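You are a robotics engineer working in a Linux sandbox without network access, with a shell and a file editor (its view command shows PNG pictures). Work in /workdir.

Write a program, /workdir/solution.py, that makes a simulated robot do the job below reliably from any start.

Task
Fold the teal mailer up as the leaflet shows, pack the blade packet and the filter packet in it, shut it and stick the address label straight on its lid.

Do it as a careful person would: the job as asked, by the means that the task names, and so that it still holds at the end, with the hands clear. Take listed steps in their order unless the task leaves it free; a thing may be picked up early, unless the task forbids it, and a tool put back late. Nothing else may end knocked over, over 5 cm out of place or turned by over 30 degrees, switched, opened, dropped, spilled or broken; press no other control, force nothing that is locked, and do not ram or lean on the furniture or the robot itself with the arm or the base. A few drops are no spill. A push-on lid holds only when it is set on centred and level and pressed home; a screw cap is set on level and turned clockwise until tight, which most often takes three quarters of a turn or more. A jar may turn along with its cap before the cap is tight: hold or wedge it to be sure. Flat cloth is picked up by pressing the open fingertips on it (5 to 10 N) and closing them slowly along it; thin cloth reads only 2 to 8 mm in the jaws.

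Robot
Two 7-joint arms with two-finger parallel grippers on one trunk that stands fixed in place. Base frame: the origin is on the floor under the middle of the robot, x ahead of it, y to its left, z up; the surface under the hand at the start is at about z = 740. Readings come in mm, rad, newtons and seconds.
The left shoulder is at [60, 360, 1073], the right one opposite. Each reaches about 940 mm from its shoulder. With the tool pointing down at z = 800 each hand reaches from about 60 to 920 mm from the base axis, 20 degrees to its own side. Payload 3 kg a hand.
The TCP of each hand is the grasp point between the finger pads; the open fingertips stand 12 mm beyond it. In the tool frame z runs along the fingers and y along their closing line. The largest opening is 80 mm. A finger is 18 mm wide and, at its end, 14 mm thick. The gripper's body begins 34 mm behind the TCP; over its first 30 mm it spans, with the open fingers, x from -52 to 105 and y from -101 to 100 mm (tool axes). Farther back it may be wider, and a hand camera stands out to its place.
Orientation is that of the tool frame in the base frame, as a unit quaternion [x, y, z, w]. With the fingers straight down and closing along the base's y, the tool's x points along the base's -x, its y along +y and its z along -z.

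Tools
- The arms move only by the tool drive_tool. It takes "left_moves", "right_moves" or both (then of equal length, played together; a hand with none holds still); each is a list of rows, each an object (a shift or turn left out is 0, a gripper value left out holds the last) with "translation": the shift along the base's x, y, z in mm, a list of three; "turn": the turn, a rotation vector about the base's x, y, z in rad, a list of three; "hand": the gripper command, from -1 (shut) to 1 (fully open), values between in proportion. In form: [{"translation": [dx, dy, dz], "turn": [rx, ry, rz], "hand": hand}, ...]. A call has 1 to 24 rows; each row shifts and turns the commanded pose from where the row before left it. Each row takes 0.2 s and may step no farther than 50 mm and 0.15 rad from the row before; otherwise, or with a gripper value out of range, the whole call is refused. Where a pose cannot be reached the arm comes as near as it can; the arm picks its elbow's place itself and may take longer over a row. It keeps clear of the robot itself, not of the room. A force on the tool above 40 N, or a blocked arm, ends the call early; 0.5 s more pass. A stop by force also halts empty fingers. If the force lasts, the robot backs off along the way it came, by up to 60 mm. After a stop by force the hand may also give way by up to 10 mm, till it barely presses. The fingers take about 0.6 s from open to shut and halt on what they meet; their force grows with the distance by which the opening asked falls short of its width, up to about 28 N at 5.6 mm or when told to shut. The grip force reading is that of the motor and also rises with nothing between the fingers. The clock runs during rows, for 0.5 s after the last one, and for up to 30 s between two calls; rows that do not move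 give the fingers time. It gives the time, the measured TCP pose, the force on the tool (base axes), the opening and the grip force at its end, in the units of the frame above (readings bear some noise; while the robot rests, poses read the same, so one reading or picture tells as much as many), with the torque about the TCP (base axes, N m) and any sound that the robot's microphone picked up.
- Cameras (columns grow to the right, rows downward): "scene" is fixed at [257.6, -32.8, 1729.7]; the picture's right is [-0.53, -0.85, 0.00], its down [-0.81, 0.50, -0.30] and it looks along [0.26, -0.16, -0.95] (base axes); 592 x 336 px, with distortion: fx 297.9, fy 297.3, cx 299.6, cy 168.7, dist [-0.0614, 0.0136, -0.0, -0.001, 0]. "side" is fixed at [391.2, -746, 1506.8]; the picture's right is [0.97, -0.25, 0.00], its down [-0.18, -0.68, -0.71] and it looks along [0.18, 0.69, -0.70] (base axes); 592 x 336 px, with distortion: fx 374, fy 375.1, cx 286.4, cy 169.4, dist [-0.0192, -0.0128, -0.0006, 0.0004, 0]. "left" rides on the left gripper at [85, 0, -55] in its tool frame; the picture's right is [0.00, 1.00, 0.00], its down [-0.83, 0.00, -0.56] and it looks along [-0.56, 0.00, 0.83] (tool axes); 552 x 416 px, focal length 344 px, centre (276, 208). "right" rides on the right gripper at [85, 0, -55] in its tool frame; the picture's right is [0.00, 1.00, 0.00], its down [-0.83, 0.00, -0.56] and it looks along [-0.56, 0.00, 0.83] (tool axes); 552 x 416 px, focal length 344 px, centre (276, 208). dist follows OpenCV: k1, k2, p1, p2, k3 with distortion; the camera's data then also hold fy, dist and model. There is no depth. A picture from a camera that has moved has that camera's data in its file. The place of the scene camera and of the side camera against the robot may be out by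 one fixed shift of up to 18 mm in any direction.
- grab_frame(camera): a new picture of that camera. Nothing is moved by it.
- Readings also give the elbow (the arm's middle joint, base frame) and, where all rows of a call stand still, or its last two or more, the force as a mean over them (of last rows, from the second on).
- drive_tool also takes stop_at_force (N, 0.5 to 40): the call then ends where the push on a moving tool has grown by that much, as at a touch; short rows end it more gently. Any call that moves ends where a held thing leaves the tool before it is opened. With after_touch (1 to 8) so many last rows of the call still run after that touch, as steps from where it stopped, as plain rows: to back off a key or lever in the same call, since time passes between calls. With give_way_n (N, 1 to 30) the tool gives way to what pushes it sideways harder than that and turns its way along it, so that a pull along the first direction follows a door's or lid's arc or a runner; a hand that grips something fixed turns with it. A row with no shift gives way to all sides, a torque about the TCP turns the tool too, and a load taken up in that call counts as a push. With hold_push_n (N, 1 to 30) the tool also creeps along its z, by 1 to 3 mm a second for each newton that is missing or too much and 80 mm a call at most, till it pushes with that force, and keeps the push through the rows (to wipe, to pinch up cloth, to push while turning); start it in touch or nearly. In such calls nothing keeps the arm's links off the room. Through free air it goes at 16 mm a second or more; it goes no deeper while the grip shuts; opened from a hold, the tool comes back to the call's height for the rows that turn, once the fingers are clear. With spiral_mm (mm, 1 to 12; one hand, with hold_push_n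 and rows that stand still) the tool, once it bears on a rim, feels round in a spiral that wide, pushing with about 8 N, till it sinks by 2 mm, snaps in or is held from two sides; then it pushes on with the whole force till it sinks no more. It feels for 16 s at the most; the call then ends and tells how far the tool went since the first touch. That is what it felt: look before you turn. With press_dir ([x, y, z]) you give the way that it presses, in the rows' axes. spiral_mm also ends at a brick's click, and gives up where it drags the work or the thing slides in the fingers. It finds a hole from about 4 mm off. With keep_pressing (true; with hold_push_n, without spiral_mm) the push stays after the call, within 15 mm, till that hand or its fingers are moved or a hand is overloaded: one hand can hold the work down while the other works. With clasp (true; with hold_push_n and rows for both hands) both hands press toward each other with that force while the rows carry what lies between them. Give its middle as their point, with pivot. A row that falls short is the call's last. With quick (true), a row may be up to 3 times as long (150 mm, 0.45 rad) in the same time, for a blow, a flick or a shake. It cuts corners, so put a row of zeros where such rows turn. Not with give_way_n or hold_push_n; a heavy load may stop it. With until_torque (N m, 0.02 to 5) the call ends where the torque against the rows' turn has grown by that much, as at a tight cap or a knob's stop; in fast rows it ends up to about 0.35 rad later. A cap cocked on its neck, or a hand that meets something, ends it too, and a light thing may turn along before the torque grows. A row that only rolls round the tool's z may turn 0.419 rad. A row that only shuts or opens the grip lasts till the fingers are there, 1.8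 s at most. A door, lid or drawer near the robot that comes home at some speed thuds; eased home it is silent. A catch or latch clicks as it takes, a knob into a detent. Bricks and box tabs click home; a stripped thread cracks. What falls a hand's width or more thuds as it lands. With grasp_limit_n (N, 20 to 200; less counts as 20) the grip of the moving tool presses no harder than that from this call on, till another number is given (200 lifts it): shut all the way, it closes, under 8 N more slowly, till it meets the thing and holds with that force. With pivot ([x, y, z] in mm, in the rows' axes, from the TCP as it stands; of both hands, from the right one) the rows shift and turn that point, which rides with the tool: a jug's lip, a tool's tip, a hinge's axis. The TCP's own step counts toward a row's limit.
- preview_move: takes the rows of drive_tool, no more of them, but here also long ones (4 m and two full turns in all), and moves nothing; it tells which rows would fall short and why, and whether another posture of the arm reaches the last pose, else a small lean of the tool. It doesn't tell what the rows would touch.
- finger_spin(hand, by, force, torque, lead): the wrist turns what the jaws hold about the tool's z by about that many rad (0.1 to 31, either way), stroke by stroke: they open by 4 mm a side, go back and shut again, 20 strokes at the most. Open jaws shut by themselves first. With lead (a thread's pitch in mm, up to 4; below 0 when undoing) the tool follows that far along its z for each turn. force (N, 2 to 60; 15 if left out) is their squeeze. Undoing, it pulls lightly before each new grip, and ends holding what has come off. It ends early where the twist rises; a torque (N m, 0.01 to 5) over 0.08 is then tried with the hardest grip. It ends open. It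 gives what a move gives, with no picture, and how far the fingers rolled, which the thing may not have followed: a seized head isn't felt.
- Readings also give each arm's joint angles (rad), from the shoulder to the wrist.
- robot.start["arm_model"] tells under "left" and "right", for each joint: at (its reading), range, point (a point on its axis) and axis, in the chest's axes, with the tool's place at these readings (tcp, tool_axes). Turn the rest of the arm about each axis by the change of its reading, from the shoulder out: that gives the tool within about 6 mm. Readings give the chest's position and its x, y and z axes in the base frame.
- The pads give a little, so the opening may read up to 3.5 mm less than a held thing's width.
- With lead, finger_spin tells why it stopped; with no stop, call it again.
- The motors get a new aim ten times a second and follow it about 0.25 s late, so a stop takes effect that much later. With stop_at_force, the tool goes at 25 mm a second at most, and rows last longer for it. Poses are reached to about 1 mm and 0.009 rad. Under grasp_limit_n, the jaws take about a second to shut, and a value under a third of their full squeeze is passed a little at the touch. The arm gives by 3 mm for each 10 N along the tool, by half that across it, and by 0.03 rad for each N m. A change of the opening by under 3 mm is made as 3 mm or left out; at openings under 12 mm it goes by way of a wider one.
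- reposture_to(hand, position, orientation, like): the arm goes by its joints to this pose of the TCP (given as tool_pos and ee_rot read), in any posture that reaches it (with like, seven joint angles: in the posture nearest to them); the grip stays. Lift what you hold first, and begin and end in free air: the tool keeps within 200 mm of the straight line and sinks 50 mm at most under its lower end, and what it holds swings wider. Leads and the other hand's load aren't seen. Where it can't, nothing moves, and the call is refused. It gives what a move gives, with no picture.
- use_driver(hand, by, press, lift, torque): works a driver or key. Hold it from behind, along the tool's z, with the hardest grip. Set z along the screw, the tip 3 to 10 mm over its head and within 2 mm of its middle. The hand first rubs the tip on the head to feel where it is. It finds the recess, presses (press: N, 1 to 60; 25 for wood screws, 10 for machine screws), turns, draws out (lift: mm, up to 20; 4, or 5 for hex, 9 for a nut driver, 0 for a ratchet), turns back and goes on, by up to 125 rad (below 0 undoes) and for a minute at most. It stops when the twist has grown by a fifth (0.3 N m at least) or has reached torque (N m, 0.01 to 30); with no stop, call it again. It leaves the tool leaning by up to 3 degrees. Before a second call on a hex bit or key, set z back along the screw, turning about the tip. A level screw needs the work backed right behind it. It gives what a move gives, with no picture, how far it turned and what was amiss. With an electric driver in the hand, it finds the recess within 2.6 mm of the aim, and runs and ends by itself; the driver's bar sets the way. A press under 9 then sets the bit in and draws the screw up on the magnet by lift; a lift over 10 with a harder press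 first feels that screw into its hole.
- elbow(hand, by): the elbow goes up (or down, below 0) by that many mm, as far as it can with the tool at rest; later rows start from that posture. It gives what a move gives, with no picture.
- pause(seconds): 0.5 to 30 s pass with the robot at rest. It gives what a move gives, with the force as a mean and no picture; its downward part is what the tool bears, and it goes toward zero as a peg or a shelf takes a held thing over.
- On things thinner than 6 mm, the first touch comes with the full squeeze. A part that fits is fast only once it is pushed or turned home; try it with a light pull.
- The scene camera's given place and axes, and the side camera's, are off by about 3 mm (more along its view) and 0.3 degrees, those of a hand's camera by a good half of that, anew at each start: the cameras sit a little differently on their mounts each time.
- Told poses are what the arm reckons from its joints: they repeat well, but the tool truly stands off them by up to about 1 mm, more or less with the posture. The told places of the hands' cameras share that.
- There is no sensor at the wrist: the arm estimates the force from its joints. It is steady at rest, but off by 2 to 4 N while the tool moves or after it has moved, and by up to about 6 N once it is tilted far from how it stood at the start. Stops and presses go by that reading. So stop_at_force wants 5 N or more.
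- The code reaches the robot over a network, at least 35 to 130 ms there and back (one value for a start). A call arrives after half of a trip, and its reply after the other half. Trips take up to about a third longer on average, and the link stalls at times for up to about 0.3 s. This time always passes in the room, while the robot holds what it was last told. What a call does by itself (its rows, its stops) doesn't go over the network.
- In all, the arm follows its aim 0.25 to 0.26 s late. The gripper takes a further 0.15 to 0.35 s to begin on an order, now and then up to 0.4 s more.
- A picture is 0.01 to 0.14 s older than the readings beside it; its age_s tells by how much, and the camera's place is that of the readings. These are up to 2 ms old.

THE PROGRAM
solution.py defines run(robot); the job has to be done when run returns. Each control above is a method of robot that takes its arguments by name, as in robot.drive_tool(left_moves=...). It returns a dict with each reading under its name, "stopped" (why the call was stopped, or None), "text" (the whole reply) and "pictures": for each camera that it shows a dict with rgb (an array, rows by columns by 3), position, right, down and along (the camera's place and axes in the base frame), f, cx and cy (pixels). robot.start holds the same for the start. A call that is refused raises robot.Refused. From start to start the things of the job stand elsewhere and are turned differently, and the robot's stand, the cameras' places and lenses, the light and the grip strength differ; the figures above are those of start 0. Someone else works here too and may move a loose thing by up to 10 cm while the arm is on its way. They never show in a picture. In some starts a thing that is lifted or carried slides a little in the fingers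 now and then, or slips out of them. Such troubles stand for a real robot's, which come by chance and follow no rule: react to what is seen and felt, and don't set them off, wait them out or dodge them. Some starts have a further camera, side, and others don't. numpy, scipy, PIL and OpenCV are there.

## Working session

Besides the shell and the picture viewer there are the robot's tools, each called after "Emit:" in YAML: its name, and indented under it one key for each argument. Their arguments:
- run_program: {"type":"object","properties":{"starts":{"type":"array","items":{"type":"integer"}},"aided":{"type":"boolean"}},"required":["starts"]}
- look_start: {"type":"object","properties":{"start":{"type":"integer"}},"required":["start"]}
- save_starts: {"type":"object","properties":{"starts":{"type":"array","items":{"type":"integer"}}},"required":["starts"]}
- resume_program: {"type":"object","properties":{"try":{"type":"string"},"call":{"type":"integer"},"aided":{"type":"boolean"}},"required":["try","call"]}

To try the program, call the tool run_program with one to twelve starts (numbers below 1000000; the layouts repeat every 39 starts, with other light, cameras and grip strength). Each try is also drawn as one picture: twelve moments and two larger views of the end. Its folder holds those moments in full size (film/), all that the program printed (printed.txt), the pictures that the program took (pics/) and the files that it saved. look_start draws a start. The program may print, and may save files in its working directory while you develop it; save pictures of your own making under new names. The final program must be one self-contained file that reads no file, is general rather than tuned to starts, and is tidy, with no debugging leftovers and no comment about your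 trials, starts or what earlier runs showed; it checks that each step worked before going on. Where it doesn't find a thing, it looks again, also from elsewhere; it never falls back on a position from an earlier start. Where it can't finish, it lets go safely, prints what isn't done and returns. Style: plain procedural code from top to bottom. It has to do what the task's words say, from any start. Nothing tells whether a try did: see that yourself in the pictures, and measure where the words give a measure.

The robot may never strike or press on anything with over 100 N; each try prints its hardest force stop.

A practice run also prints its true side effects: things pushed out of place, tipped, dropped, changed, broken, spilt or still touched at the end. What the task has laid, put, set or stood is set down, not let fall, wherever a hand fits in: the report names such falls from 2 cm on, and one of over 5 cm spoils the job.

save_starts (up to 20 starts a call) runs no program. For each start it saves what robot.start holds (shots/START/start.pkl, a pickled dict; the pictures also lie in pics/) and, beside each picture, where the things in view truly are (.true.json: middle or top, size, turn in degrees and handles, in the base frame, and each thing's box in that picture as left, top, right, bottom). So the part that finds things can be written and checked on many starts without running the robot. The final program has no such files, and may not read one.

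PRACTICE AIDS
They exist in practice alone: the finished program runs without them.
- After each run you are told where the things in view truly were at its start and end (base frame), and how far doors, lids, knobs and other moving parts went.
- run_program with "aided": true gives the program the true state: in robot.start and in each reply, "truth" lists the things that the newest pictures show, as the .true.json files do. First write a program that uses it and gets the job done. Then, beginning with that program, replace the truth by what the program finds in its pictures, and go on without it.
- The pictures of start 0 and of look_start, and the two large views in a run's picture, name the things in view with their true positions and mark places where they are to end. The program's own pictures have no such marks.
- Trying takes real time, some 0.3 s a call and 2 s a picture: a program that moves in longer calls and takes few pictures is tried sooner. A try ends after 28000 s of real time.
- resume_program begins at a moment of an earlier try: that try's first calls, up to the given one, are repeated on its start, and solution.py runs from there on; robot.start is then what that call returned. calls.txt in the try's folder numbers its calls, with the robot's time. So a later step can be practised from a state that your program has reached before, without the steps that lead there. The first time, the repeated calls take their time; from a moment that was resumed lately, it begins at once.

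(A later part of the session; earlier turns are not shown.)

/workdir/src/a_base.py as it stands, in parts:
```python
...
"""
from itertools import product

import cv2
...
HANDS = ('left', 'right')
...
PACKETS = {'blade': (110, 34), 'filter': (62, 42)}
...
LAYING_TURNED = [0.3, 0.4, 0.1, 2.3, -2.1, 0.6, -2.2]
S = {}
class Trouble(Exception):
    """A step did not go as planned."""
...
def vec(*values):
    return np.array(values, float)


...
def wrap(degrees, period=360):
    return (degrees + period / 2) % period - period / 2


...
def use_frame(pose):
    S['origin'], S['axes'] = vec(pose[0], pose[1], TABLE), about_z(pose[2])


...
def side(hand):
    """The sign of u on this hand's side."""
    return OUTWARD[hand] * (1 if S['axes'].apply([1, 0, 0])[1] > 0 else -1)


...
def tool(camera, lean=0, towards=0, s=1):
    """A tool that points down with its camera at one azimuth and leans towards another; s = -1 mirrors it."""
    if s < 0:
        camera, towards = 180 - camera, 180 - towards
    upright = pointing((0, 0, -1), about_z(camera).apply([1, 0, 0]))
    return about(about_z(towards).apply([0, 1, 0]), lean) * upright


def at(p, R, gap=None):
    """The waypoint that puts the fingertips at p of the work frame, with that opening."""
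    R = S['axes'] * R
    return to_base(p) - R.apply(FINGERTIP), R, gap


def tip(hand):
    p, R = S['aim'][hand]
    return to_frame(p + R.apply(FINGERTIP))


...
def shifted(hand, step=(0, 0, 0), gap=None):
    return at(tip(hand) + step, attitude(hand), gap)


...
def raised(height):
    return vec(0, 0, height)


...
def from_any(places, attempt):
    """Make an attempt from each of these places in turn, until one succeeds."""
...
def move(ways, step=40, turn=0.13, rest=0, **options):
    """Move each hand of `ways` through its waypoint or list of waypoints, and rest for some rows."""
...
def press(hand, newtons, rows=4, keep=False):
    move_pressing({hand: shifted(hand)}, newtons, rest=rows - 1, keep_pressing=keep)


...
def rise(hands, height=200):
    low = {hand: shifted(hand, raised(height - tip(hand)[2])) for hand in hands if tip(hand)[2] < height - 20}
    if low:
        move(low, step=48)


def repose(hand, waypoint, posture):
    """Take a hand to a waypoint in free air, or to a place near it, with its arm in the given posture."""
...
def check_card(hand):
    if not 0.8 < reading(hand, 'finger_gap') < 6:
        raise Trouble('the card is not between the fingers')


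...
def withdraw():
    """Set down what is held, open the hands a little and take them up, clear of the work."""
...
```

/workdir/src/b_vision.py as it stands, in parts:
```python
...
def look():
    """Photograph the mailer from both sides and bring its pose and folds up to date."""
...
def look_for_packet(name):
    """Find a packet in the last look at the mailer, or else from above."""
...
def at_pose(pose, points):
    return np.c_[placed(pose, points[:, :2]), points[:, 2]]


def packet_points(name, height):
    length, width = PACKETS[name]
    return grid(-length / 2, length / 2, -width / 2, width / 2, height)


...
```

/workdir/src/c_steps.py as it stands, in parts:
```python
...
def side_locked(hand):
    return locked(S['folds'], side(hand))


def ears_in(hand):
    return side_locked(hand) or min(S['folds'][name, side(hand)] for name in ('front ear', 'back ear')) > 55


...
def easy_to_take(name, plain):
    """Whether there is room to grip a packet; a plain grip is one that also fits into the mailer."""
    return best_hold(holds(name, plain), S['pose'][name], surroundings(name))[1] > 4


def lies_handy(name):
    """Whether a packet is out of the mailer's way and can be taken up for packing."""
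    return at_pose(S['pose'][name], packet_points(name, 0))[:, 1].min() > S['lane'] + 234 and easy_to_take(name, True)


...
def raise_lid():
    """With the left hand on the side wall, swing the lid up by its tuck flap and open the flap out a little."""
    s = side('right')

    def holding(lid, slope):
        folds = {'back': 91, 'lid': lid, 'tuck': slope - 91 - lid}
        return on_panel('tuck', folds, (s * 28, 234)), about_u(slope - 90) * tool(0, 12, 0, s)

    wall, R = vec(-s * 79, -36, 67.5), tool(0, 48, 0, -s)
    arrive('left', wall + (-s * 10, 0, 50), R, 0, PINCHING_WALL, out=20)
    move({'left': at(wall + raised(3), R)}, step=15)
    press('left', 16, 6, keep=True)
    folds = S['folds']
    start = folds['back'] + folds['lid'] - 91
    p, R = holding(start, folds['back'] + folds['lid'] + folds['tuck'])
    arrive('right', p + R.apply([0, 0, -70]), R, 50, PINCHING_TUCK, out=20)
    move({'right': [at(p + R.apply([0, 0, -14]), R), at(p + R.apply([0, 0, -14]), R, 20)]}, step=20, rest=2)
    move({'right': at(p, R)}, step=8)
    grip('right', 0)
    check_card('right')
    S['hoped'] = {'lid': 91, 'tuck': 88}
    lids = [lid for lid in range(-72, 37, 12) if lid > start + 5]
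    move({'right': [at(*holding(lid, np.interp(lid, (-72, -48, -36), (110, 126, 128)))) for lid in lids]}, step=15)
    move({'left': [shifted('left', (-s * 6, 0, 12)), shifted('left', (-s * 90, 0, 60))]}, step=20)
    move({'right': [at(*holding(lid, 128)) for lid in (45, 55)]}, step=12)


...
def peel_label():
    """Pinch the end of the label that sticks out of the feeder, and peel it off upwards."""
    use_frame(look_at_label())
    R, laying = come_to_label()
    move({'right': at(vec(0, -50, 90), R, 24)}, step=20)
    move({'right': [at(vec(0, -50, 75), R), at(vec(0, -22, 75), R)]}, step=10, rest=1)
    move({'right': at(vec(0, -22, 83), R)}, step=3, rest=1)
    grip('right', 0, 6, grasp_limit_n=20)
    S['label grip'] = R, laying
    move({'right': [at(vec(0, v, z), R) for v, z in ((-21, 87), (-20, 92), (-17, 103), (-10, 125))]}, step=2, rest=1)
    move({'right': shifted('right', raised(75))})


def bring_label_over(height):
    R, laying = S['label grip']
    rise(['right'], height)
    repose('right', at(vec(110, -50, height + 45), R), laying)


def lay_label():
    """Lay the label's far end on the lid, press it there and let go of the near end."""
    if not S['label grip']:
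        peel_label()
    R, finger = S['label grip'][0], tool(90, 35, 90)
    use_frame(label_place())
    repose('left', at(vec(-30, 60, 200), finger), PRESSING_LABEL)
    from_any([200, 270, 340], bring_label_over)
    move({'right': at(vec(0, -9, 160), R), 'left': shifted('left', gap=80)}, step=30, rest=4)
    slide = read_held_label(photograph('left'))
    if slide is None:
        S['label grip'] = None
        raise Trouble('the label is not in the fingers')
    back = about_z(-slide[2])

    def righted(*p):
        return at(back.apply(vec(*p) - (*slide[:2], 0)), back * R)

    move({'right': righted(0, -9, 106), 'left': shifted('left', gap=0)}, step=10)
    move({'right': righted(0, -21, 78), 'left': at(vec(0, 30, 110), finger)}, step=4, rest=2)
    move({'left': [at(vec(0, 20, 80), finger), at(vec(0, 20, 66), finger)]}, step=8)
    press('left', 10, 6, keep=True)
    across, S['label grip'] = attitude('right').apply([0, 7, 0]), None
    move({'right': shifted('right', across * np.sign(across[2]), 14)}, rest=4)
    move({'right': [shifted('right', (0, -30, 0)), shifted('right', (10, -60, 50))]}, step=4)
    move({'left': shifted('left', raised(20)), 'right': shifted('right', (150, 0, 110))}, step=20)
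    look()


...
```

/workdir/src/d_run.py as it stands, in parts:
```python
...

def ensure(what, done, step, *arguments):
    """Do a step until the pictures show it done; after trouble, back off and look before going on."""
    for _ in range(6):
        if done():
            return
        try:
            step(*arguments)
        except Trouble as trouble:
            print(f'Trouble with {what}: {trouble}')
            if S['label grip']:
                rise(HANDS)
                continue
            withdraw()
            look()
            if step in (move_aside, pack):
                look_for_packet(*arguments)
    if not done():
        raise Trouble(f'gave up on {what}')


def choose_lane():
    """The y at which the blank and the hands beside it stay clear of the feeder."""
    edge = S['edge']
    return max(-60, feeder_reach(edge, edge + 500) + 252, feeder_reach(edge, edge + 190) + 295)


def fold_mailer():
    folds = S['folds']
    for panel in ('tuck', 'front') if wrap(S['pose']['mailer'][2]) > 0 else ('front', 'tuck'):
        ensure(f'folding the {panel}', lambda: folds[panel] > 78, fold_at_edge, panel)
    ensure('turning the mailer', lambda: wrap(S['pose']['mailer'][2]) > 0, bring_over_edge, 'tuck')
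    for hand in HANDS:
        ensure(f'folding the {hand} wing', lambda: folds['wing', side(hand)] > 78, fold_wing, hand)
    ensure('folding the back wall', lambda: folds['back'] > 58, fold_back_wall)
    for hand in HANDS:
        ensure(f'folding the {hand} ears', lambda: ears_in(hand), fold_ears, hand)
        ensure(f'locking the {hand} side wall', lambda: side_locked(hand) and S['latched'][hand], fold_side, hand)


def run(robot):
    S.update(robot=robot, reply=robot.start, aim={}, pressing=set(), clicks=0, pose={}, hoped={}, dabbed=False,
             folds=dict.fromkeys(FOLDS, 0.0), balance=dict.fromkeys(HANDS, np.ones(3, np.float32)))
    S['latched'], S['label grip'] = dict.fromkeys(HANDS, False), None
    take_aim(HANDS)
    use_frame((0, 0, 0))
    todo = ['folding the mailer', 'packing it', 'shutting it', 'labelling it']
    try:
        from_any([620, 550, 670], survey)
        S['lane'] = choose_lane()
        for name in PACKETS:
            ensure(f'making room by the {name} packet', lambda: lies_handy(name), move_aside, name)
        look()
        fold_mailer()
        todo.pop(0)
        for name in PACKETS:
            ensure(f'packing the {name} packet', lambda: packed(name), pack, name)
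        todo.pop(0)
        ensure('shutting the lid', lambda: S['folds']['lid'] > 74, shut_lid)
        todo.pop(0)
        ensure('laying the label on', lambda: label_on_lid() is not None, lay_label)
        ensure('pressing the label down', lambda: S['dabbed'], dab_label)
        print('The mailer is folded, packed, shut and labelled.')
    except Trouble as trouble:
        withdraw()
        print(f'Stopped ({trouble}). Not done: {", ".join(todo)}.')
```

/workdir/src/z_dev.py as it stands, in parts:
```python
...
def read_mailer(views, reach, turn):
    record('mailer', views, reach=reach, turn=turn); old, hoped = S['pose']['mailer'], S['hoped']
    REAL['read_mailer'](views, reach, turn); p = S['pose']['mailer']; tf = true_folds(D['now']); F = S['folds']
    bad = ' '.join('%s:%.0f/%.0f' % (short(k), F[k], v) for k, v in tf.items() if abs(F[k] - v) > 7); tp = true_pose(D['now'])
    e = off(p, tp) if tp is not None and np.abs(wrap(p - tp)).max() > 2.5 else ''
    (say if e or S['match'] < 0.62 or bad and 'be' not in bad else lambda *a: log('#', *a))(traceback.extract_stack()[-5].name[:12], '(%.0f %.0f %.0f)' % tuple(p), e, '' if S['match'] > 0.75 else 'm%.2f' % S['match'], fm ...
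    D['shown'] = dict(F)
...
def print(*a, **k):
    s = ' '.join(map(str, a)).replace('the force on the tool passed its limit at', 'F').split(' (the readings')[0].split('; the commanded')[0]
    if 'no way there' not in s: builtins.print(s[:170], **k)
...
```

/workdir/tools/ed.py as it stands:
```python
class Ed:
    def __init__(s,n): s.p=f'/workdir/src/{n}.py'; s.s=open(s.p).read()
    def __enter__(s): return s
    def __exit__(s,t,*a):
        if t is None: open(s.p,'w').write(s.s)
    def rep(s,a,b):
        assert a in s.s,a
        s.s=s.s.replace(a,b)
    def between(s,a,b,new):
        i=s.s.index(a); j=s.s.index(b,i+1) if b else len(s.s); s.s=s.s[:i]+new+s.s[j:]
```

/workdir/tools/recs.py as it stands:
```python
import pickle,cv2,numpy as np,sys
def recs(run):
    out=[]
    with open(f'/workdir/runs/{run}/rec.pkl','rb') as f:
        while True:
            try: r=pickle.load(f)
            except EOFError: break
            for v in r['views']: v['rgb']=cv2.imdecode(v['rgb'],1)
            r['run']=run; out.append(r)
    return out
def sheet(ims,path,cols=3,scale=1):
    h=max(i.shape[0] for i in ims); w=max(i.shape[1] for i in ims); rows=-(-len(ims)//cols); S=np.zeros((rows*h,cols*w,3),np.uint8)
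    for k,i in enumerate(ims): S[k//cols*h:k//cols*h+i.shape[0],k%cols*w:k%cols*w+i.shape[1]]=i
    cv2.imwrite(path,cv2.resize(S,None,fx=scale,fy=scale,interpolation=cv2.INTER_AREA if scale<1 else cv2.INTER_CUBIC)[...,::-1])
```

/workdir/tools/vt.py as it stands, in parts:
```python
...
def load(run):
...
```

```bash
cd /workdir && tools/L 068_start208 44 75 150; grep "^#" runs/068_start208/log.txt | head -12; tools/L 068_start210 140 150 190
```

```text
44 76s from_any/attempt:328 | l(-237 99 310) F(1 -0 -1) g80.0 | box(1 -1) y-69 z1 t0 |  
45 77s from_any/attempt:328 | r(212 -72 310) F(0 -2 1) g80.0 | box(1 -1) y-69 z1 t0 |  
46 78s attempt/views_from_both_sides:797 | l(-236 99 310) F(1 -0 -0) g80.0 | r(212 -72 310) F(0 -2 0) g80.0 | box(1 -1) y-69 z1 t0 |  
49 82s from_any/attempt:328 | l(-160 125 220) F(1 0 0) g80.0 | box(1 -2) y-69 z1 t0 |  
50 84s from_any/attempt:328 | r(159 125 220) F(1 -1 2) g80.0 | box(1 -1) y-69 z1 t0 |  
51 86s bring/push_flat:1087 | l(-132 125 110) F(0 1 -1) g0.0 | r(133 125 110) F(1 -1 1) g0.0 | box(1 -2) y-69 z1 t0 |  
54 89s bring/push_flat:1089 | l(-129 127 17) F(-2 -4 26) g0.0 | r(133 125 5) F(1 -2 1) g0.0 | box(1 -2) y-69 z1 t0 |  
55 91s push_flat/skim:1054 | l(-128 127 17) F(-0 -3 6) g9.6 | r(134 125 0) F(0 -2 4) g0.0 | box(1 -2) y-69 z1 t0 |  stopped in row 9 (left hand): the 
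56 93s withdraw/grip:312 | l(-129 127 17) F(0 -0 3) g30.0 | box(1 -2) y-69 z1 t0 |  
57 94s fold_mailer/withdraw:383 | l(-130 126 96) F(-0 0 0) g30.0 | box(1 -2) y-69 z1 t0 |  
58 95s withdraw/rise:322 | l(-129 127 200) F(1 1 -0) g30.0 | box(1 -2) y-69 z1 t0 |  
59 97s fold_mailer/withdraw:383 | r(133 125 79) F(0 -2 0) g0.0 | box(1 -2) y-69 z1 t0 |  
60 98s withdraw/rise:322 | r(134 125 199) F(-0 -1 1) g0.0 | box(1 -2) y-69 z1 t0 |  
61 100s from_any/attempt:328 | l(-237 100 310) F(1 0 -0) g30.0 | box(1 -2) y-69 z1 t0 |  
62 102s from_any/attempt:328 | r(212 -73 310) F(-1 -1 2) g0.0 | box(1 -1) y-69 z1 t0 |  
63 104s attempt/views_from_both_sides:797 | l(-236 100 310) F(1 -1 0) g80.0 | r(212 -72 310) F(-1 -1 1) g79.6 | box(1 -1) y-69 z1 t0 |  
66 107s from_any/attempt:328 | l(-160 125 219) F(1 1 -0) g80.0 | box(1 -2) y-69 z1 t0 |  
67 110s from_any/attempt:328 | r(161 125 220) F(1 -1 2) g79.6 | box(1 -1) y-69 z1 t0 |  
68 112s bring/push_flat:1087 | l(-132 125 110) F(0 0 -1) g0.0 | r(131 125 110) F(-0 -1 2) g0.0 | box(1 -1) y-69 z1 t0 |  
71 116s bring/push_flat:1089 | l(-130 125 17) F(0 0 1) g10.0 | r(131 125 15) F(0 -1 1) g0.0 | box(1 -1) y-69 z1 t0 |  stopped in row 7 (left hand): th
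72 117s withdraw/grip:312 | l(-131 125 17) F(-0 -0 -0) g30.0 | box(1 -1) y-69 z1 t0 |  
73 118s fold_mailer/withdraw:383 | l(-131 124 96) F(1 0 -1) g30.0 | box(1 -2) y-69 z1 t0 |  
74 120s withdraw/rise:322 | l(-131 125 200) F(-0 1 -0) g30.0 | box(1 -2) y-69 z1 t0 |  
75 121s fold_mailer/withdraw:383 | r(132 124 96) F(0 -1 1) g0.0 | box(1 -2) y-69 z1 t0 |  
# label [ 772. -424. -116.] e(0 -0 -0) 0.9649122807017544
# blade [841. 196.  27.] e(1 2 0) 0.92
# filter [636. 201. -27.] e(1 1 0) 1.00
# edge 466 [592. -21. -69.] e(1 1 -0) mount [-0.3 -2.1] [ 0.8 -2.2]
# blade [841. 195.  27.] e(1 1 0) 0.97
# blade [839. 194.  27.] e(-1 -0 -0) 0.96
# blade [747. 202.   0.] e(-0 -0 0) 1.00
# filter [635. 200. -26.] e(-0 -0 1) 0.98
# filter [635. 200. -27.] e(-0 0 0) 0.99
# filter [613. 214.   0.] e(0 -0 0) 0.99
# run (592 -21 -69)    
# bring_over_e (591 -21 -69)    
140 340s pinch/grip:312 | l(15 210 25) F(1 -1 -1) g2.5 | box(1 -1) y90 z2 t0 | fr=92 tu=104 w+=92 w-=91 
141 343s fold_back_wall/carry:1102 | l(17 313 30) F(1 -1 0) g2.5 | box(2 102) y90 z2 t1 | fr=92 tu=103 w+=92 w-=91 
142 344s fold_back_wall/carry:1104 | l(15 210 25) F(2 -1 1) g2.5 | box(2 -1) y90 z2 t0 | fr=92 tu=105 w+=92 w-=91 
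143 346s from_any/attempt:328 | r(-65 -31 200) F(-0 1 2) g79.9 | box(2 -1) y90 z2 t0 | fr=92 tu=105 w+=92 fe-=-31 w-=91 
144 348s hold_down/arrive:341 | r(-7 -30 97) F(3 -0 1) g0.0 | box(2 -1) y90 z2 t0 | fr=92 tu=105 fe+=-31 w+=92 fe-=-31 w-=91 
145 349s fold_back_wall/hold_down:366 | r(-6 -30 29) F(1 0 3) g0.0 | box(2 -1) y90 z2 t0 | fr=92 tu=105 fe+=-31 w+=92 fe-=-31 w-=91 
146 351s fold_back_wall/hold_down:367 | r(-7 -31 9) F(0 -1 2) g0.0 | box(2 -1) y90 z2 t0 | fr=92 tu=105 fe+=-31 w+=92 fe-=-31 w-=91 
147 353s hold_down/press:299 | r(-7 -31 5) F(-2 4 22) g0.0 | box(2 -1) y90 z1 t0 | fr=92 tu=105 fe+=-31 w+=92 fe-=-31 w-=91 
148 356s fold_mailer/fold_back_wall:1248 | l(15 210 8) F(0 2 1) g2.5 | r(-6 -34 8) F(1 -2 5) g0.0 | box(1 -5) y90 z3 t2 | fr=92 li=-8 tu=100 fe+=-31 w+=92 fe-=-31 w-=91 stopped in row 13 (ri
149 358s withdraw/grip:312 | l(15 211 9) F(1 0 2) g29.5 | r(-6 -34 8) F(1 -2 5) g0.0 | box(1 -5) y90 z3 t2 | fr=92 li=-7 tu=99 fe+=-31 w+=92 fe-=-31 w-=91 
150 360s fold_mailer/withdraw:383 | l(46 205 82) F(1 -1 -1) g29.5 | r(-6 -33 7) F(1 -2 4) g0.0 | box(1 -4) y90 z1 t0 | fr=92 tu=98 fe+=-31 w+=92 fe-=-31 
```

```bash
cd /workdir && tools/L 068_start213 409 443 330 | sed 's/fe[+-]=[0-9]* //g; s/be[+-]=[0-9]* //g; s/[oti][+-]=[0-9]* //g; s/fr=[0-9]* //' | cut -c1-190
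```

```text
409 833s from_any/attempt:328 | l(109 -36 200) F(-1 1 2) g79.9 | box(3 -2) y90 z1 t0 | ba=89 li=-83 tu=102 w+=82 
410 835s raise_lid/arrive:341 | l(89 -36 117) F(-1 0 2) g0.0 | box(3 -2) y90 z1 t0 | ba=89 li=-83 w+=82 
411 836s shut_lid/raise_lid:1560 | l(79 -36 70) F(-1 -1 3) g0.0 | box(3 -2) y90 z1 t0 | ba=89 li=-83 w+=82 
412 838s raise_lid/press:299 | l(78 -36 63) F(-4 2 15) g0.0 | box(5 -2) y90 z3 t1 | ba=89 li=-82 w+=82 
413 840s from_any/attempt:328 | l(78 -36 63) F(-4 1 15) g0.0 | r(-63 122 200) F(-1 2 -1) g79.9 | box(5 -2) y90 z3 t1 | ba=89 li=-82 tu=102 w+=82 w-=90 
414 842s raise_lid/arrive:341 | l(78 -36 60) F(-3 1 11) g0.0 | r(-42 123 153) F(0 1 -0) g49.9 | box(8 -2) y89 z9 t5 | ba=89 li=-82 tu=102 w+=82 w-=90 
415 844s shut_lid/raise_lid:1566 | l(78 -37 55) F(-3 2 16) g0.0 | r(-31 145 103) F(-0 1 -1) g19.9 | box(11 -2) y89 z15 t9 | ba=89 li=-91 tu=105 w-=95 
416 845s shut_lid/raise_lid:1567 | l(77 -36 55) F(-5 1 16) g0.0 | r(-28 150 91) F(-0 1 1) g19.9 | box(11 -2) y89 z13 t8 | ba=89 li=-100 tu=104 w+=82 w-=100 
417 847s raise_lid/grip:312 | l(77 -35 56) F(-5 4 17) g0.0 | r(-28 148 92) F(1 -3 -0) g2.4 | box(12 1) y89 z8 t4 | ba=87 li=-94 tu=119 w+=82 w-=91 
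418 852s shut_lid/raise_lid:1572 | l(78 -36 51) F(-4 0 15) g0.0 | r(-23 -19 164) F(10 4 16) g11.5 | box(22 -30) y95 z1 t0 | ba=91 li=-4 tu=90 w+=85 w-=91 
419 853s shut_lid/raise_lid:1573 | l(168 -36 107) F(-1 2 0) g0.0 | box(22 -129) y93 z7 t4 | ba=90 li=-55 tu=97 w+=85 w-=91 
420 855s shut_lid/raise_lid:1574 | r(-28 -44 131) F(1 3 0) g1.9 | box(25 -163) y93 z4 t2 | ba=90 li=-72 tu=112 w+=85 w-=91 
421 856s repose/rise:322 | l(169 -36 199) F(-0 0 1) g0.0 | box(24 -163) y93 z4 t2 | ba=90 li=-72 tu=112 w+=85 w-=91 
422 860s from_any/attempt:328 | l(94 75 201) F(-0 1 0) g0.0 | box(24 -163) y93 z4 t2 | ba=90 li=-72 tu=112 w+=85 w-=91 
423 861s shut_lid/arrive:341 | l(33 74 99) F(1 0 0) g53.5 | box(24 -163) y93 z4 t2 | ba=90 li=-72 tu=112 w+=85 w-=91 
424 862s _run_code/shut_lid:1597 | l(26 45 72) F(-1 1 2) g53.5 | box(24 -163) y93 z4 t2 | ba=90 li=-72 tu=112 w+=85 w-=91 
425 864s _run_code/shut_lid:1598 | l(25 38 65) F(-2 0 0) g53.5 | box(24 -163) y93 z4 t2 | ba=90 li=-72 tu=112 w+=85 w-=91 
426 866s let_go/grip:312 | r(-28 -44 131) F(0 1 -1) g60.5 | box(23 -163) y93 z1 t0 | ba=90 li=-47 tu=104 w+=85 w-=91 
427 866s shut_lid/let_go:346 | r(-45 -92 193) F(2 3 -0) g60.5 | box(23 -163) y93 z1 t0 | ba=90 li=-47 tu=104 w+=85 w-=91 
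428 870s _run_code/shut_lid:1600 | r(-9 -74 145) F(0 2 0) g0.0 | box(24 -162) y93 z1 t0 | ba=90 li=-54 tu=116 w+=85 w-=91 
429 873s _run_code/shut_lid:1601 | r(-10 -41 79) F(2 1 2) g0.0 | box(23 -145) y94 z15 t15 | ba=90 li=-58 tu=103 w+=85 w-=90 
430 876s _run_code/shut_lid:1602 | l(25 35 61) F(-0 1 1) g50.6 | r(-9 -51 66) F(1 3 2) g0.0 | box(25 -156) y95 z13 t12 | ba=90 li=-76 tu=103 w+=85 w-=90 
431 878s _run_code/shut_lid:1604 | r(-9 -27 107) F(1 2 1) g0.0 | box(21 -154) y91 z8 t7 | ba=90 li=-53 tu=98 w+=85 w-=88 
432 881s _run_code/shut_lid:1605 | r(-9 -38 68) F(2 4 1) g0.0 | box(19 -155) y90 z11 t10 | ba=90 li=-77 tu=98 w+=85 w-=87 
433 883s shut_lid/press:299 | r(-9 -38 50) F(1 2 0) g0.0 | box(18 -149) y90 z31 t34 | ba=90 li=-62 tu=104 w+=85 w-=87 
434 893s shut_lid/dwell:316 | r(-9 -38 49) F(1 2 1) g0.0 | box(18 -147) y90 z33 t36 | ba=90 li=-60 tu=104 w+=85 w-=87 
435 895s _run_code/shut_lid:1608 | l(39 81 124) F(-1 1 -0) g50.6 | r(-9 -38 49) F(0 2 0) g0.0 | box(18 -147) y90 z33 t36 | ba=90 li=-60 tu=103 w+=85 w-=87 
436 897s _run_code/shut_lid:1609 | r(-9 -38 63) F(1 1 -0) g0.0 | box(18 -149) y90 z30 t32 | ba=90 li=-51 tu=103 w+=85 w-=87 
437 899s _run_code/shut_lid:1610 | r(-9 -37 183) F(1 4 1) g0.0 | box(13 -115) y86 z1 t0 | ba=90 li=-42 tu=82 w+=85 w-=87 
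438 900s views_from_both_sides/rise:322 | l(39 80 199) F(0 1 -0) g50.6 | box(13 -115) y86 z1 t0 | ba=90 li=-42 tu=84 w+=85 w-=87 
439 903s from_any/attempt:328 | l(240 1 310) F(0 1 0) g50.6 | box(13 -115) y86 z1 t0 | ba=90 li=-42 tu=84 w+=85 w-=87 
440 906s from_any/attempt:328 | r(-240 -1 310) F(-1 3 -1) g0.0 | box(14 -115) y86 z1 t0 | li=-42 tu=84 w+=85 w-=87 
441 908s attempt/views_from_both_sides:797 | l(240 1 310) F(0 -0 -0) g79.7 | r(-240 -1 310) F(-1 3 -1) g79.9 | box(14 -115) y86 z1 t0 | li=-42 tu=84 w+=85 w-=87 
```

```bash
cd /workdir && python - <<'E'
import pickle
s=pickle.load(open('shots/0/start.pkl','rb'))
m=s['arm_model']['right']
print([j['range'] for j in (m['joints'] if isinstance(m,dict) and 'joints' in m else m)] if True else '')
E
PYTHONPATH=tools python - <<'E'
from ed import *
with Ed('c_steps') as e:
    e.rep("""    wall, R = vec(-s * 79, -36, 67.5), tool(0, 48, 0, -s)
""","""    wall, R = vec(-s * 80.5, -30, 67.5), tool(-40, 48, -40, -s)
""")
    e.rep("""    press('left', 16, 6, keep=True)
    folds = S['folds']
""","""    press('left', 16, 6, keep=True)
    if abs(tip('left')[2] - wall[2]) > 4:
        raise Trouble('the finger is not on the side wall')
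    folds = S['folds']
""")
    e.rep("""    move({'left': [shifted('left', (-s * 6, 0, 12))""","""    check_card('right')
    move({'left': [shifted('left', (-s * 6, 0, 12))""")
    e.rep('''def lies_handy(name):
    """Whether a packet is out of the mailer's way and can be taken up for packing."""
    return at_pose(S['pose'][name], packet_points(name, 0))[:, 1].min() > S['lane'] + 234 and easy_to_take(name, True)
''','''def out_of_lane(name):
    return at_pose(S['pose'][name], packet_points(name, 0))[:, 1].min() > S['lane'] + 234


def lies_handy(name):
    """Whether a packet is out of the mailer's way and can be taken up for packing."""
    return out_of_lane(name) and easy_to_take(name, True)
''')
with Ed('d_run') as e:
    e.between('def ensure(','def choose_lane','''def ensure(what, done, step, *arguments, before_retry=None):
    """Do a step until the pictures show it done; after trouble, back off and look before going on."""
    for attempt in range(6):
        if done():
            return
        if attempt and before_retry:
            before_retry()
        try:
            step(*arguments)
        except Trouble as trouble:
            print(f'Trouble with {what}: {trouble}')
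            if S['label grip']:
                rise(HANDS)
                continue
            withdraw()
            look()
            if step in (move_aside, pack):
                look_for_packet(*arguments)
    if not done():
        raise Trouble(f'gave up on {what}')


def make_room(names):
    for name in names:
        ensure(f'making room by the {name} packet', lambda: lies_handy(name), move_aside, name)
    if names:
        look()


def check_lane():
    """Find the packets again, and take any that has come into the mailer's way out of it."""
    for name in PACKETS:
        look_for_packet(name)
    make_room([name for name in PACKETS if not out_of_lane(name)])


''')
    e.between('def fold_mailer','def run(','''def fold_mailer():
    folds, see_to = S['folds'], partial(ensure, before_retry=check_lane)
    for panel in ('tuck', 'front') if wrap(S['pose']['mailer'][2]) > 0 else ('front', 'tuck'):
        see_to(f'folding the {panel}', lambda: folds[panel] > 78, fold_at_edge, panel)
    see_to('turning the mailer', lambda: wrap(S['pose']['mailer'][2]) > 0, bring_over_edge, 'tuck')
    for hand in HANDS:
        see_to(f'folding the {hand} wing', lambda: folds['wing', side(hand)] > 78, fold_wing, hand)
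    see_to('folding the back wall', lambda: folds['back'] > 58, fold_back_wall)
    for hand in HANDS:
        see_to(f'folding the {hand} ears', lambda: ears_in(hand), fold_ears, hand)
        see_to(f'locking the {hand} side wall', lambda: side_locked(hand) and S['latched'][hand], fold_side, hand)


''')
    e.rep('''        for name in PACKETS:
            ensure(f'making room by the {name} packet', lambda: lies_handy(name), move_aside, name)
        look()
''','''        make_room(PACKETS)
''')
with Ed('a_base') as e:
    e.rep("from itertools import product\n","from functools import partial\nfrom itertools import product\n")
E
grep -n "use_frame" src/*.py | wc -l
```

```text
16Traceback (most recent call last):
  File "<stdin>", line 4, in <module>
TypeError: string indices must be integers, not 'str'
```

```bash
cd /workdir && PYTHONPATH=tools python - <<'E'
from ed import *
with Ed('d_run') as e:
    e.rep("""    if names:
        look()
""","""    look()
""")
E
python - <<'E'
import pickle
s=pickle.load(open('shots/0/start.pkl','rb'))
m=s['arm_model']['right']
print({k:(v if k=='range' else type(v)) for k,v in m.items()}); print([v.get('range') for v in m.values() if isinstance(v,dict)])
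import sys; sys.path.insert(0,'tools')
from recs import *
print([(r['kind'],r['n']) for r in recs('068_start198')][-4:], [(r['kind'],r['n']) for r in recs('068_start213') if 400<r['n']<450], [(r['kind'],r['n']) for r in recs('068_start208')][-22:-8])
E
```

```text
{'at': <class 'list'>, 'range': [[-2.86234, 2.86234], [-1.72788, 1.72788], [-2.86234, 2.86234], [0.10472, 3.03687], [-2.86234, 2.86234], [-0.57596, 3.12414], [-3.64774, 2.07694]], 'point': <class 'list'>, 'axis': <class 'list'>, 'slides': <class 'list'>, 'tcp': <class 'list'>, 'tool_axes': <class 'list'>}
[]
[('mailer', 403), ('packet', 403), ('mailer', 438), ('label', 441)] [('mailer', 408), ('packet', 408), ('mailer', 443)] [('label', 11), ('packet', 11), ('packet', 11), ('packet', 14), ('packet', 16), ('packet', 26), ('packet', 30), ('packet', 32), ('packet', 42), ('mailer', 48), ('mailer', 53), ('mailer', 65), ('mailer', 70), ('mailer', 81)]
```

```bash
cd /workdir && PYTHONPATH=tools python - <<'E'
from ed import *
with Ed('c_steps') as e:
    e.between('def bring_label_over(height):','def lay_label():','''def unwind_wrist():
    """With the label hanging straight down over the feeder, roll the right wrist to the other end of its range."""
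    use_frame((0, 0, 0))
    place = vec(*np.minimum(S['pose']['label'][:2], (600, -380)), 260)
    turns = [at(place, tool(camera)) for camera in (S['pose']['label'][2] + 180, 180, 260, 340)]
    move({'right': [shifted('right', raised(260 - tip('right')[2]))] + turns}, step=30)


''')
    e.rep("""    move({'right': shifted('right', raised(75))})

""","""    move({'right': shifted('right', raised(75))})
    if laying is LAYING_TURNED:
        unwind_wrist()

""")
    e.rep("    R, finger = S['label grip'][0], tool(90, 35, 90)","    (R, laying), finger = S['label grip'], tool(90, 35, 90)")
    e.rep("""    from_any([200, 270, 340], bring_label_over)
""","""    from_any([245, 300, 360], lambda height: repose('right', at(vec(110, -50, height), R), laying))
""")
E
sed -i "s/S\['holding'\] = set(); /S.setdefault('latched', dict.fromkeys(HANDS, True)); /" tools/mkres; tools/mkres 068_start198 438 'def packed(name): return True
def make_room(names): look()'
```

```text
1901 solution.py
state of call 438
```

Emit:
resume_program:
  try: "068_start198"
  call: 438
  aided: true

```text
start 198: the program ran to its end; ended at 1071 s after 82 calls; force stops 0; side effects: none; picture: runs/069_start198/film.png
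truly, at the start (base frame, mm): teal mailer middle [592.0, -119.0, 741.0], turned -88.0 degrees; blade packet middle [707.0, 252.0, 748.0], turned 86.0 degrees; teal mailer inside top [596.0, -119.0, 743.0], turned -88.0 degrees; filter packet middle [643.0, 153.0, 748.0], turned 1.0 degrees; address label middle [623.0, -409.0, 815.0], turned -62.0 degrees; label feeder middle [663.0, -388.0, 777.0], turned -62.0 degrees; teal mailer right inner wall middle [599.0, -301.0, 741.0], turned to 0.0 degrees (shut 90.0, open 0.0); teal mailer right wall top middle [598.0, -269.0, 741.0], turned to 0.0 degrees (shut 90.0, open 0.0); teal mailer right outer wall middle [597.0, -237.0, 741.0], turned to -0.0 degrees (shut 90.0, open 0.0); teal mailer right back ear middle [678.0, -225.0, 741.0], turned to 0.0 degrees (shut 90.0, open 0.0); teal mailer right front ear middle [515.0, -231.0, 741.0], turned to -0.0 degrees (shut 90.0, open 0.0); teal mailer left inner wall middle [584.0, 62.0, 741.0], turned to 0.0 degrees (shut 90.0, open 0.0); teal mailer right lid wing middle [761.0, -211.0, 741.0], turned to 0.0 degrees (shut 90.0, open 0.0); red charging lead middle [553.0, 355.0, 743.0]; teal mailer back wall middle [675.0, -116.0, 741.0], turned to -0.0 degrees (shut 90.0, open 0.0); teal mailer left wall top middle [585.0, 30.0, 741.0], turned to 0.0 degrees (shut 90.0, open 0.0)
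truly, at the end (base frame, mm): teal mailer middle [534.0, -38.0, 741.0], turned 86.0 degrees; blade packet middle [503.0, -38.0, 751.0], turned 87.0 degrees; teal mailer inside top [530.0, -38.0, 743.0], turned 86.0 degrees; filter packet middle [545.0, -38.0, 751.0], turned 87.0 degrees; address label middle [533.0, -19.0, 799.0], turned -94.0 degrees; teal mailer left wall top middle [529.0, -123.0, 800.0], turned to 89.6 degrees (shut 90.0, open 0.0); teal mailer right wall top middle [539.0, 47.0, 800.0], turned to 89.9 degrees (shut 90.0, open 0.0); teal mailer left outer wall middle [528.0, -126.0, 771.0], turned to 89.5 degrees (shut 90.0, open 0.0); teal mailer right outer wall middle [540.0, 51.0, 771.0], turned to 89.5 degrees (shut 90.0, open 0.0); teal mailer right lid wing middle [538.0, 39.0, 776.0], turned to 88.9 degrees (shut 90.0, open 0.0); teal mailer left lid wing middle [528.0, -115.0, 776.0], turned to 90.1 degrees (shut 90.0, open 0.0); teal mailer left front ear middle [559.0, -125.0, 769.0], turned to 89.5 degrees (shut 90.0, open 0.0); teal mailer left inner wall middle [529.0, -119.0, 771.0], turned to 89.7 degrees (shut 90.0, open 0.0); teal mailer right inner wall middle [539.0, 43.0, 771.0], turned to 89.4 degrees (shut 90.0, open 0.0); teal mailer right back ear middle [510.0, 49.0, 769.0], turned to 89.5 degrees (shut 90.0, open 0.0); label feeder middle [663.0, -388.0, 777.0], turned -62.0 degrees
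truly, parts that move: teal mailer right inner wall turns from 90 (shut) to 0 (open) degrees: 0 at the start, -0.1 to 109.1 on the way, 89.4 at the end; teal mailer right wall top turns from 90 (shut) to 0 (open) degrees: 0 at the start, -0.1 to 99.2 on the way, 89.9 at the end; teal mailer right outer wall turns from 90 (shut) to 0 (open) degrees: -0 at the start, -0.6 to 90.4 on the way, 89.5 at the end; teal mailer right back ear turns from 90 (shut) to 0 (open) degrees: 0 at the start, -1.1 to 134.9 on the way, 89.5 at the end; teal mailer right front ear turns from 90 (shut) to 0 (open) degrees: -0 at the start, -52.7 to 150.6 on the way, 89.5 at the end; teal mailer left inner wall turns from 90 (shut) to 0 (open) degrees: 0 at the start, 0 to 100.4 on the way, 89.7 at the end; teal mailer right lid wing turns from 90 (shut) to 0 (open) degrees: 0 at the start, 0 to 155.5 on the way, 88.9 at the end; teal mailer back wall turns from 90 (shut) to 0 (open) degrees: -0 at the start, -0.1 to 136.6 on the way, 91.1 at the end
443 929s make_room (533 -37 86) e(-33 6 7)  fr=90 ba=91 li=86 tu=87 fe+=90 be+=90 o+=90 t+=90 i+=90 w+=90 fe-=90 be-=90 o-=90 t-=90 i-=90 w-=90 
461 978s held [ 1. -0.  0.] m0.80
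475 1009s on lid e(-1 -1 2) m1.00
The mailer is folded, packed, shut and labelled.
```

```bash
cd /workdir && grep -v "^#" runs/069_start198/log.txt | awk '$1>=453 && $1<=461' | cut -c1-130;  tools/mkres 068_start213 408 'def packed(name): return True
def make_room(names): look()
def lay_label(): raise SystemError'
```

```text
453 958s lay_label/peel_label:1657 | r(-1 -11 125) F(-2 0 -1) g0.3 q-0.5,0.3,0.3,2.3,2.0,0.5,-1.0 | box(-350 122) y80 z1 t0 | o+=9
454 959s lay_label/peel_label:1657 | r(-1 -11 125) F(-2 0 -0) g0.3 q-0.5,0.3,0.3,2.3,2.0,0.5,-1.0 | box(-350 122) y80 z1 t0 | o+=9
455 960s lay_label/peel_label:1658 | r(-1 -11 199) F(-1 2 -1) g0.3 q-0.5,0.1,0.4,2.4,1.8,0.5,-0.7 | box(-364 102) y74 z1 t0 | fe+=
456 965s peel_label/unwind_wrist:1668 | r(600 -408 260) F(-1 1 0) g0.3 q-0.5,0.1,0.4,2.2,-0.0,0.9,-0.7 | box(564 -37) y92 z1 t0 | 
457 969s peel_label/unwind_wrist:1668 | r(600 -408 260) F(-0 1 2) g0.3 q-0.5,0.1,0.5,2.2,-0.0,0.9,-2.8 | box(564 -37) y92 z1 t0 | 
458 972s from_any/attempt:329 | l(-30 59 200) F(1 2 2) g79.5 q0.3,0.9,0.3,1.1,0.0,1.7,-2.6 | box(20 2) y86 z1 t0 | fr=89 ba=91 li=
459 975s from_any/attempt:329 | r(110 -50 245) F(-1 1 1) g0.3 q0.3,-0.2,0.2,2.7,-1.7,0.4,-2.6 | box(20 2) y86 z1 t0 | fr=89 ba=91 
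460 978s _run_code/lay_label:1679 | l(-30 60 200) F(1 -0 2) g79.5 q0.3,0.9,0.3,1.1,0.0,1.7,-2.6 | r(0 -9 160) F(-0 -0 -1) g0.3 q0.
1902 solution.py
state of call 408
```

Emit:
resume_program:
  try: "068_start213"
  call: 408
  aided: true

```text
start 213: the program ran to its end; ended at 912 s after 40 calls; force stops 0; side effects: none; picture: runs/070_start213/film.png
truly, at the start (base frame, mm): teal mailer middle [614.0, -49.0, 741.0], turned -81.0 degrees; blade packet middle [684.0, 180.0, 748.0], turned 119.0 degrees; teal mailer inside top [618.0, -48.0, 743.0], turned -81.0 degrees; filter packet middle [548.0, 260.0, 748.0], turned -124.0 degrees; address label middle [693.0, -324.0, 815.0], turned -94.0 degrees; teal mailer right front ear middle [551.0, -169.0, 741.0], turned to -0.0 degrees (shut 90.0, open 0.0); teal mailer left inner wall middle [585.0, 130.0, 741.0], turned to 0.0 degrees (shut 90.0, open 0.0); red charging lead middle [603.0, 455.0, 743.0]; teal mailer front wall middle [532.0, -62.0, 741.0], turned to 0.0 degrees (shut 90.0, open 0.0); teal mailer left wall top middle [590.0, 99.0, 741.0], turned to 0.0 degrees (shut 90.0, open 0.0); teal mailer right wall top middle [638.0, -197.0, 741.0], turned to 0.0 degrees (shut 90.0, open 0.0); teal mailer right outer wall middle [633.0, -165.0, 741.0], turned to -0.0 degrees (shut 90.0, open 0.0); teal mailer right inner wall middle [643.0, -228.0, 741.0], turned to 0.0 degrees (shut 90.0, open 0.0); yellow charging plug middle [724.0, 431.0, 746.0], turned -90.0 degrees; teal mailer left outer wall middle [595.0, 67.0, 741.0], turned to -0.0 degrees (shut 90.0, open 0.0); teal mailer left front ear middle [516.0, 45.0, 741.0], turned to -0.0 degrees (shut 90.0, open 0.0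)
truly, at the end (base frame, mm): teal mailer middle [533.0, -37.0, 741.0], turned 85.0 degrees; blade packet middle [502.0, -36.0, 751.0], turned 84.0 degrees; teal mailer inside top [529.0, -37.0, 743.0], turned 85.0 degrees; filter packet middle [543.0, -41.0, 751.0], turned -95.0 degrees; address label middle [693.0, -324.0, 815.0], turned -94.0 degrees; teal mailer right wall top middle [540.0, 48.0, 799.0], turned to 93.8 degrees (shut 90.0, open 0.0); teal mailer left wall top middle [526.0, -122.0, 800.0], turned to 89.3 degrees (shut 90.0, open 0.0); teal mailer right outer wall middle [541.0, 51.0, 771.0], turned to 89.5 degrees (shut 90.0, open 0.0); teal mailer right lid wing middle [539.0, 40.0, 776.0], turned to 88.9 degrees (shut 90.0, open 0.0); teal mailer right back ear middle [511.0, 50.0, 769.0], turned to 89.5 degrees (shut 90.0, open 0.0); teal mailer right inner wall middle [540.0, 44.0, 771.0], turned to 85.5 degrees (shut 90.0, open 0.0); teal mailer left outer wall middle [526.0, -125.0, 771.0], turned to 89.5 degrees (shut 90.0, open 0.0); teal mailer left lid wing middle [526.0, -114.0, 776.0], turned to 89.6 degrees (shut 90.0, open 0.0); teal mailer left front ear middle [557.0, -124.0, 769.0], turned to 89.5 degrees (shut 90.0, open 0.0); teal mailer right front ear middle [571.0, 45.0, 769.0], turned to 89.5 degrees (shut 90.0, open 0.0); teal mailer left inner wall middle [527.0, -118.0, 771.0], turned to 90.0 degrees (shut 90.0, open 0.0)
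truly, parts that move: teal mailer right front ear turns from 90 (shut) to 0 (open) degrees: -0 at the start, -41.9 to 150.8 on the way, 89.5 at the end; teal mailer left inner wall turns from 90 (shut) to 0 (open) degrees: 0 at the start, 0 to 108.2 on the way, 90 at the end; teal mailer front wall turns from 90 (shut) to 0 (open) degrees: 0 at the start, 0 to 150.2 on the way, 89.4 at the end; teal mailer left wall top turns from 90 (shut) to 0 (open) degrees: 0 at the start, 0 to 98.9 on the way, 89.3 at the end; teal mailer right wall top turns from 90 (shut) to 0 (open) degrees: 0 at the start, -0.3 to 99.2 on the way, 93.8 at the end; teal mailer right outer wall turns from 90 (shut) to 0 (open) degrees: -0 at the start, -1.1 to 90.5 on the way, 89.5 at the end; teal mailer right inner wall turns from 90 (shut) to 0 (open) degrees: 0 at the start, -0.2 to 108.9 on the way, 85.5 at the end; teal mailer left outer wall turns from 90 (shut) to 0 (open) degrees: -0 at the start, -0 to 90.5 on the way, 89.5 at the end
413 832s make_room (533 -41 90) e(-18 -5 -3) m0.63 fr=90 ba=90 li=-82 tu=105 fe+=90 be+=90 o+=90 t+=90 i+=90 w+=96 fe-=90 be-=90 o-=90 t-=90 i-=90 w-=91 w+:96/82
448 912s shut_lid (531 -41 85) e(-2 -4 0)  li=88 tu=86 
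CRASH SystemError() [('run', 1891), ('run', 1789), ('ensure', 1725), ('lay_label', 1902)]
```

```bash
cd /workdir && tools/L 070_start213 414 428 330 | sed 's/fe[+-]=[0-9]* //g; s/be[+-]=[0-9]* //g; s/o[+-]=[0-9]* //g; s/[ti]-=[0-9]* //g; s/fr=[0-9]* //' | cut -c1-170; python - <<'E'
import sys; sys.path.insert(0,'tools')
from recs import *
print([(r['kind'],r['n']) for r in recs('068_start208')][:12])
E
```

```text
414 836s from_any/attempt:329 | l(110 -30 200) F(-0 2 1) g79.9 | box(3 -2) y90 z1 t0 | ba=89 li=-83 tu=102 t+=89 i+=90 w+=82 
415 837s raise_lid/arrive:342 | l(91 -30 118) F(-1 3 2) g0.0 | box(3 -2) y90 z1 t0 | ba=89 li=-83 t+=89 i+=90 w+=82 
416 838s shut_lid/raise_lid:1565 | l(81 -30 70) F(-2 -0 1) g0.0 | box(3 -2) y90 z1 t0 | ba=89 li=-83 t+=89 i+=90 w+=82 
417 840s raise_lid/press:300 | l(80 -31 67) F(-3 2 16) g0.0 | box(3 -2) y90 z1 t0 | ba=89 li=-83 t+=90 i+=90 w+=82 
418 843s from_any/attempt:329 | l(80 -31 67) F(-1 1 16) g0.0 | r(-62 122 200) F(2 2 -1) g79.9 | box(3 -2) y90 z1 t0 | ba=89 li=-83 tu=102 t+=91 i+=89 w+=82 w-=90 
419 844s raise_lid/arrive:342 | l(81 -31 67) F(-2 1 16) g0.0 | r(-43 123 154) F(2 3 -0) g49.9 | box(3 -2) y90 z1 t0 | ba=89 li=-83 tu=102 t+=92 i+=89 w+=82 w-=90 
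420 847s shut_lid/raise_lid:1573 | l(80 -31 67) F(-2 0 16) g0.0 | r(-31 144 103) F(1 2 -1) g19.9 | box(3 -2) y90 z1 t0 | ba=89 li=-83 tu=102 t+=92 i+=89 w+=82 w-=90 
421 848s shut_lid/raise_lid:1574 | l(80 -31 67) F(-1 -0 16) g0.0 | r(-28 150 90) F(2 3 0) g19.9 | box(3 -2) y90 z1 t0 | ba=89 li=-83 tu=102 t+=92 i+=89 w+=82 w-=90 
422 850s raise_lid/grip:313 | l(80 -31 67) F(-2 1 17) g0.0 | r(-28 150 91) F(2 2 -0) g2.6 | box(3 -1) y90 z1 t0 | ba=89 li=-82 tu=106 t+=92 i+=88 w+=82 w-=90 
423 854s shut_lid/raise_lid:1579 | l(80 -31 67) F(-1 -2 14) g0.0 | r(-28 -20 162) F(-4 7 13) g2.6 | box(2 -4) y91 z2 t0 | li=32 tu=7 t+=96 i+=85 w+=83 w-=90 
424 856s shut_lid/raise_lid:1581 | l(171 -30 121) F(-2 1 2) g0.0 | box(3 -3) y90 z2 t0 | li=36 t+=95 i+=85 w+=86 w-=90 
425 858s shut_lid/raise_lid:1582 | r(-27 -45 132) F(0 1 2) g2.6 | box(4 1) y90 z1 t0 | li=56 tu=-18 t+=95 w+=88 w-=90 
426 858s repose/rise:323 | l(170 -30 200) F(-0 0 0) g0.0 | box(4 1) y89 z2 t0 | li=56 tu=-18 t+=95 w+=88 w-=90 
427 863s from_any/attempt:329 | l(94 75 200) F(1 2 -0) g0.0 | box(4 1) y89 z1 t0 | li=56 tu=-18 t+=95 w+=88 w-=90 
428 864s shut_lid/arrive:342 | l(33 75 99) F(1 2 1) g53.5 | box(4 3) y90 z2 t0 | ba=91 li=56 tu=-18 t+=94 i+=85 w+=88 w-=90 
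[('table', 11), ('label', 11), ('packet', 11), ('packet', 11), ('packet', 14), ('packet', 16), ('packet', 26), ('packet', 30), ('packet', 32), ('packet', 42), ('mailer', 48), ('mailer', 53)]
```

```bash
cd /workdir && sed -i "s/press('left', 16, 6, keep=True)/press('left', 14, 6, keep=True)/" src/c_steps.py && PYTHONPATH=tools python - <<'E'
from ed import *
with Ed('z_dev') as e:
    e.rep("(say if e or S['match'] < 0.62 or bad and 'be' not in bad else","(say if (tp is not None and np.abs(wrap(p - tp)).max() > 5) or S['match'] < 0.55 or any(abs(F[k] - v) > 16 for k, v in tf.items()) else")
E
tools/mkdev
```

```text
1892 solution.py
```

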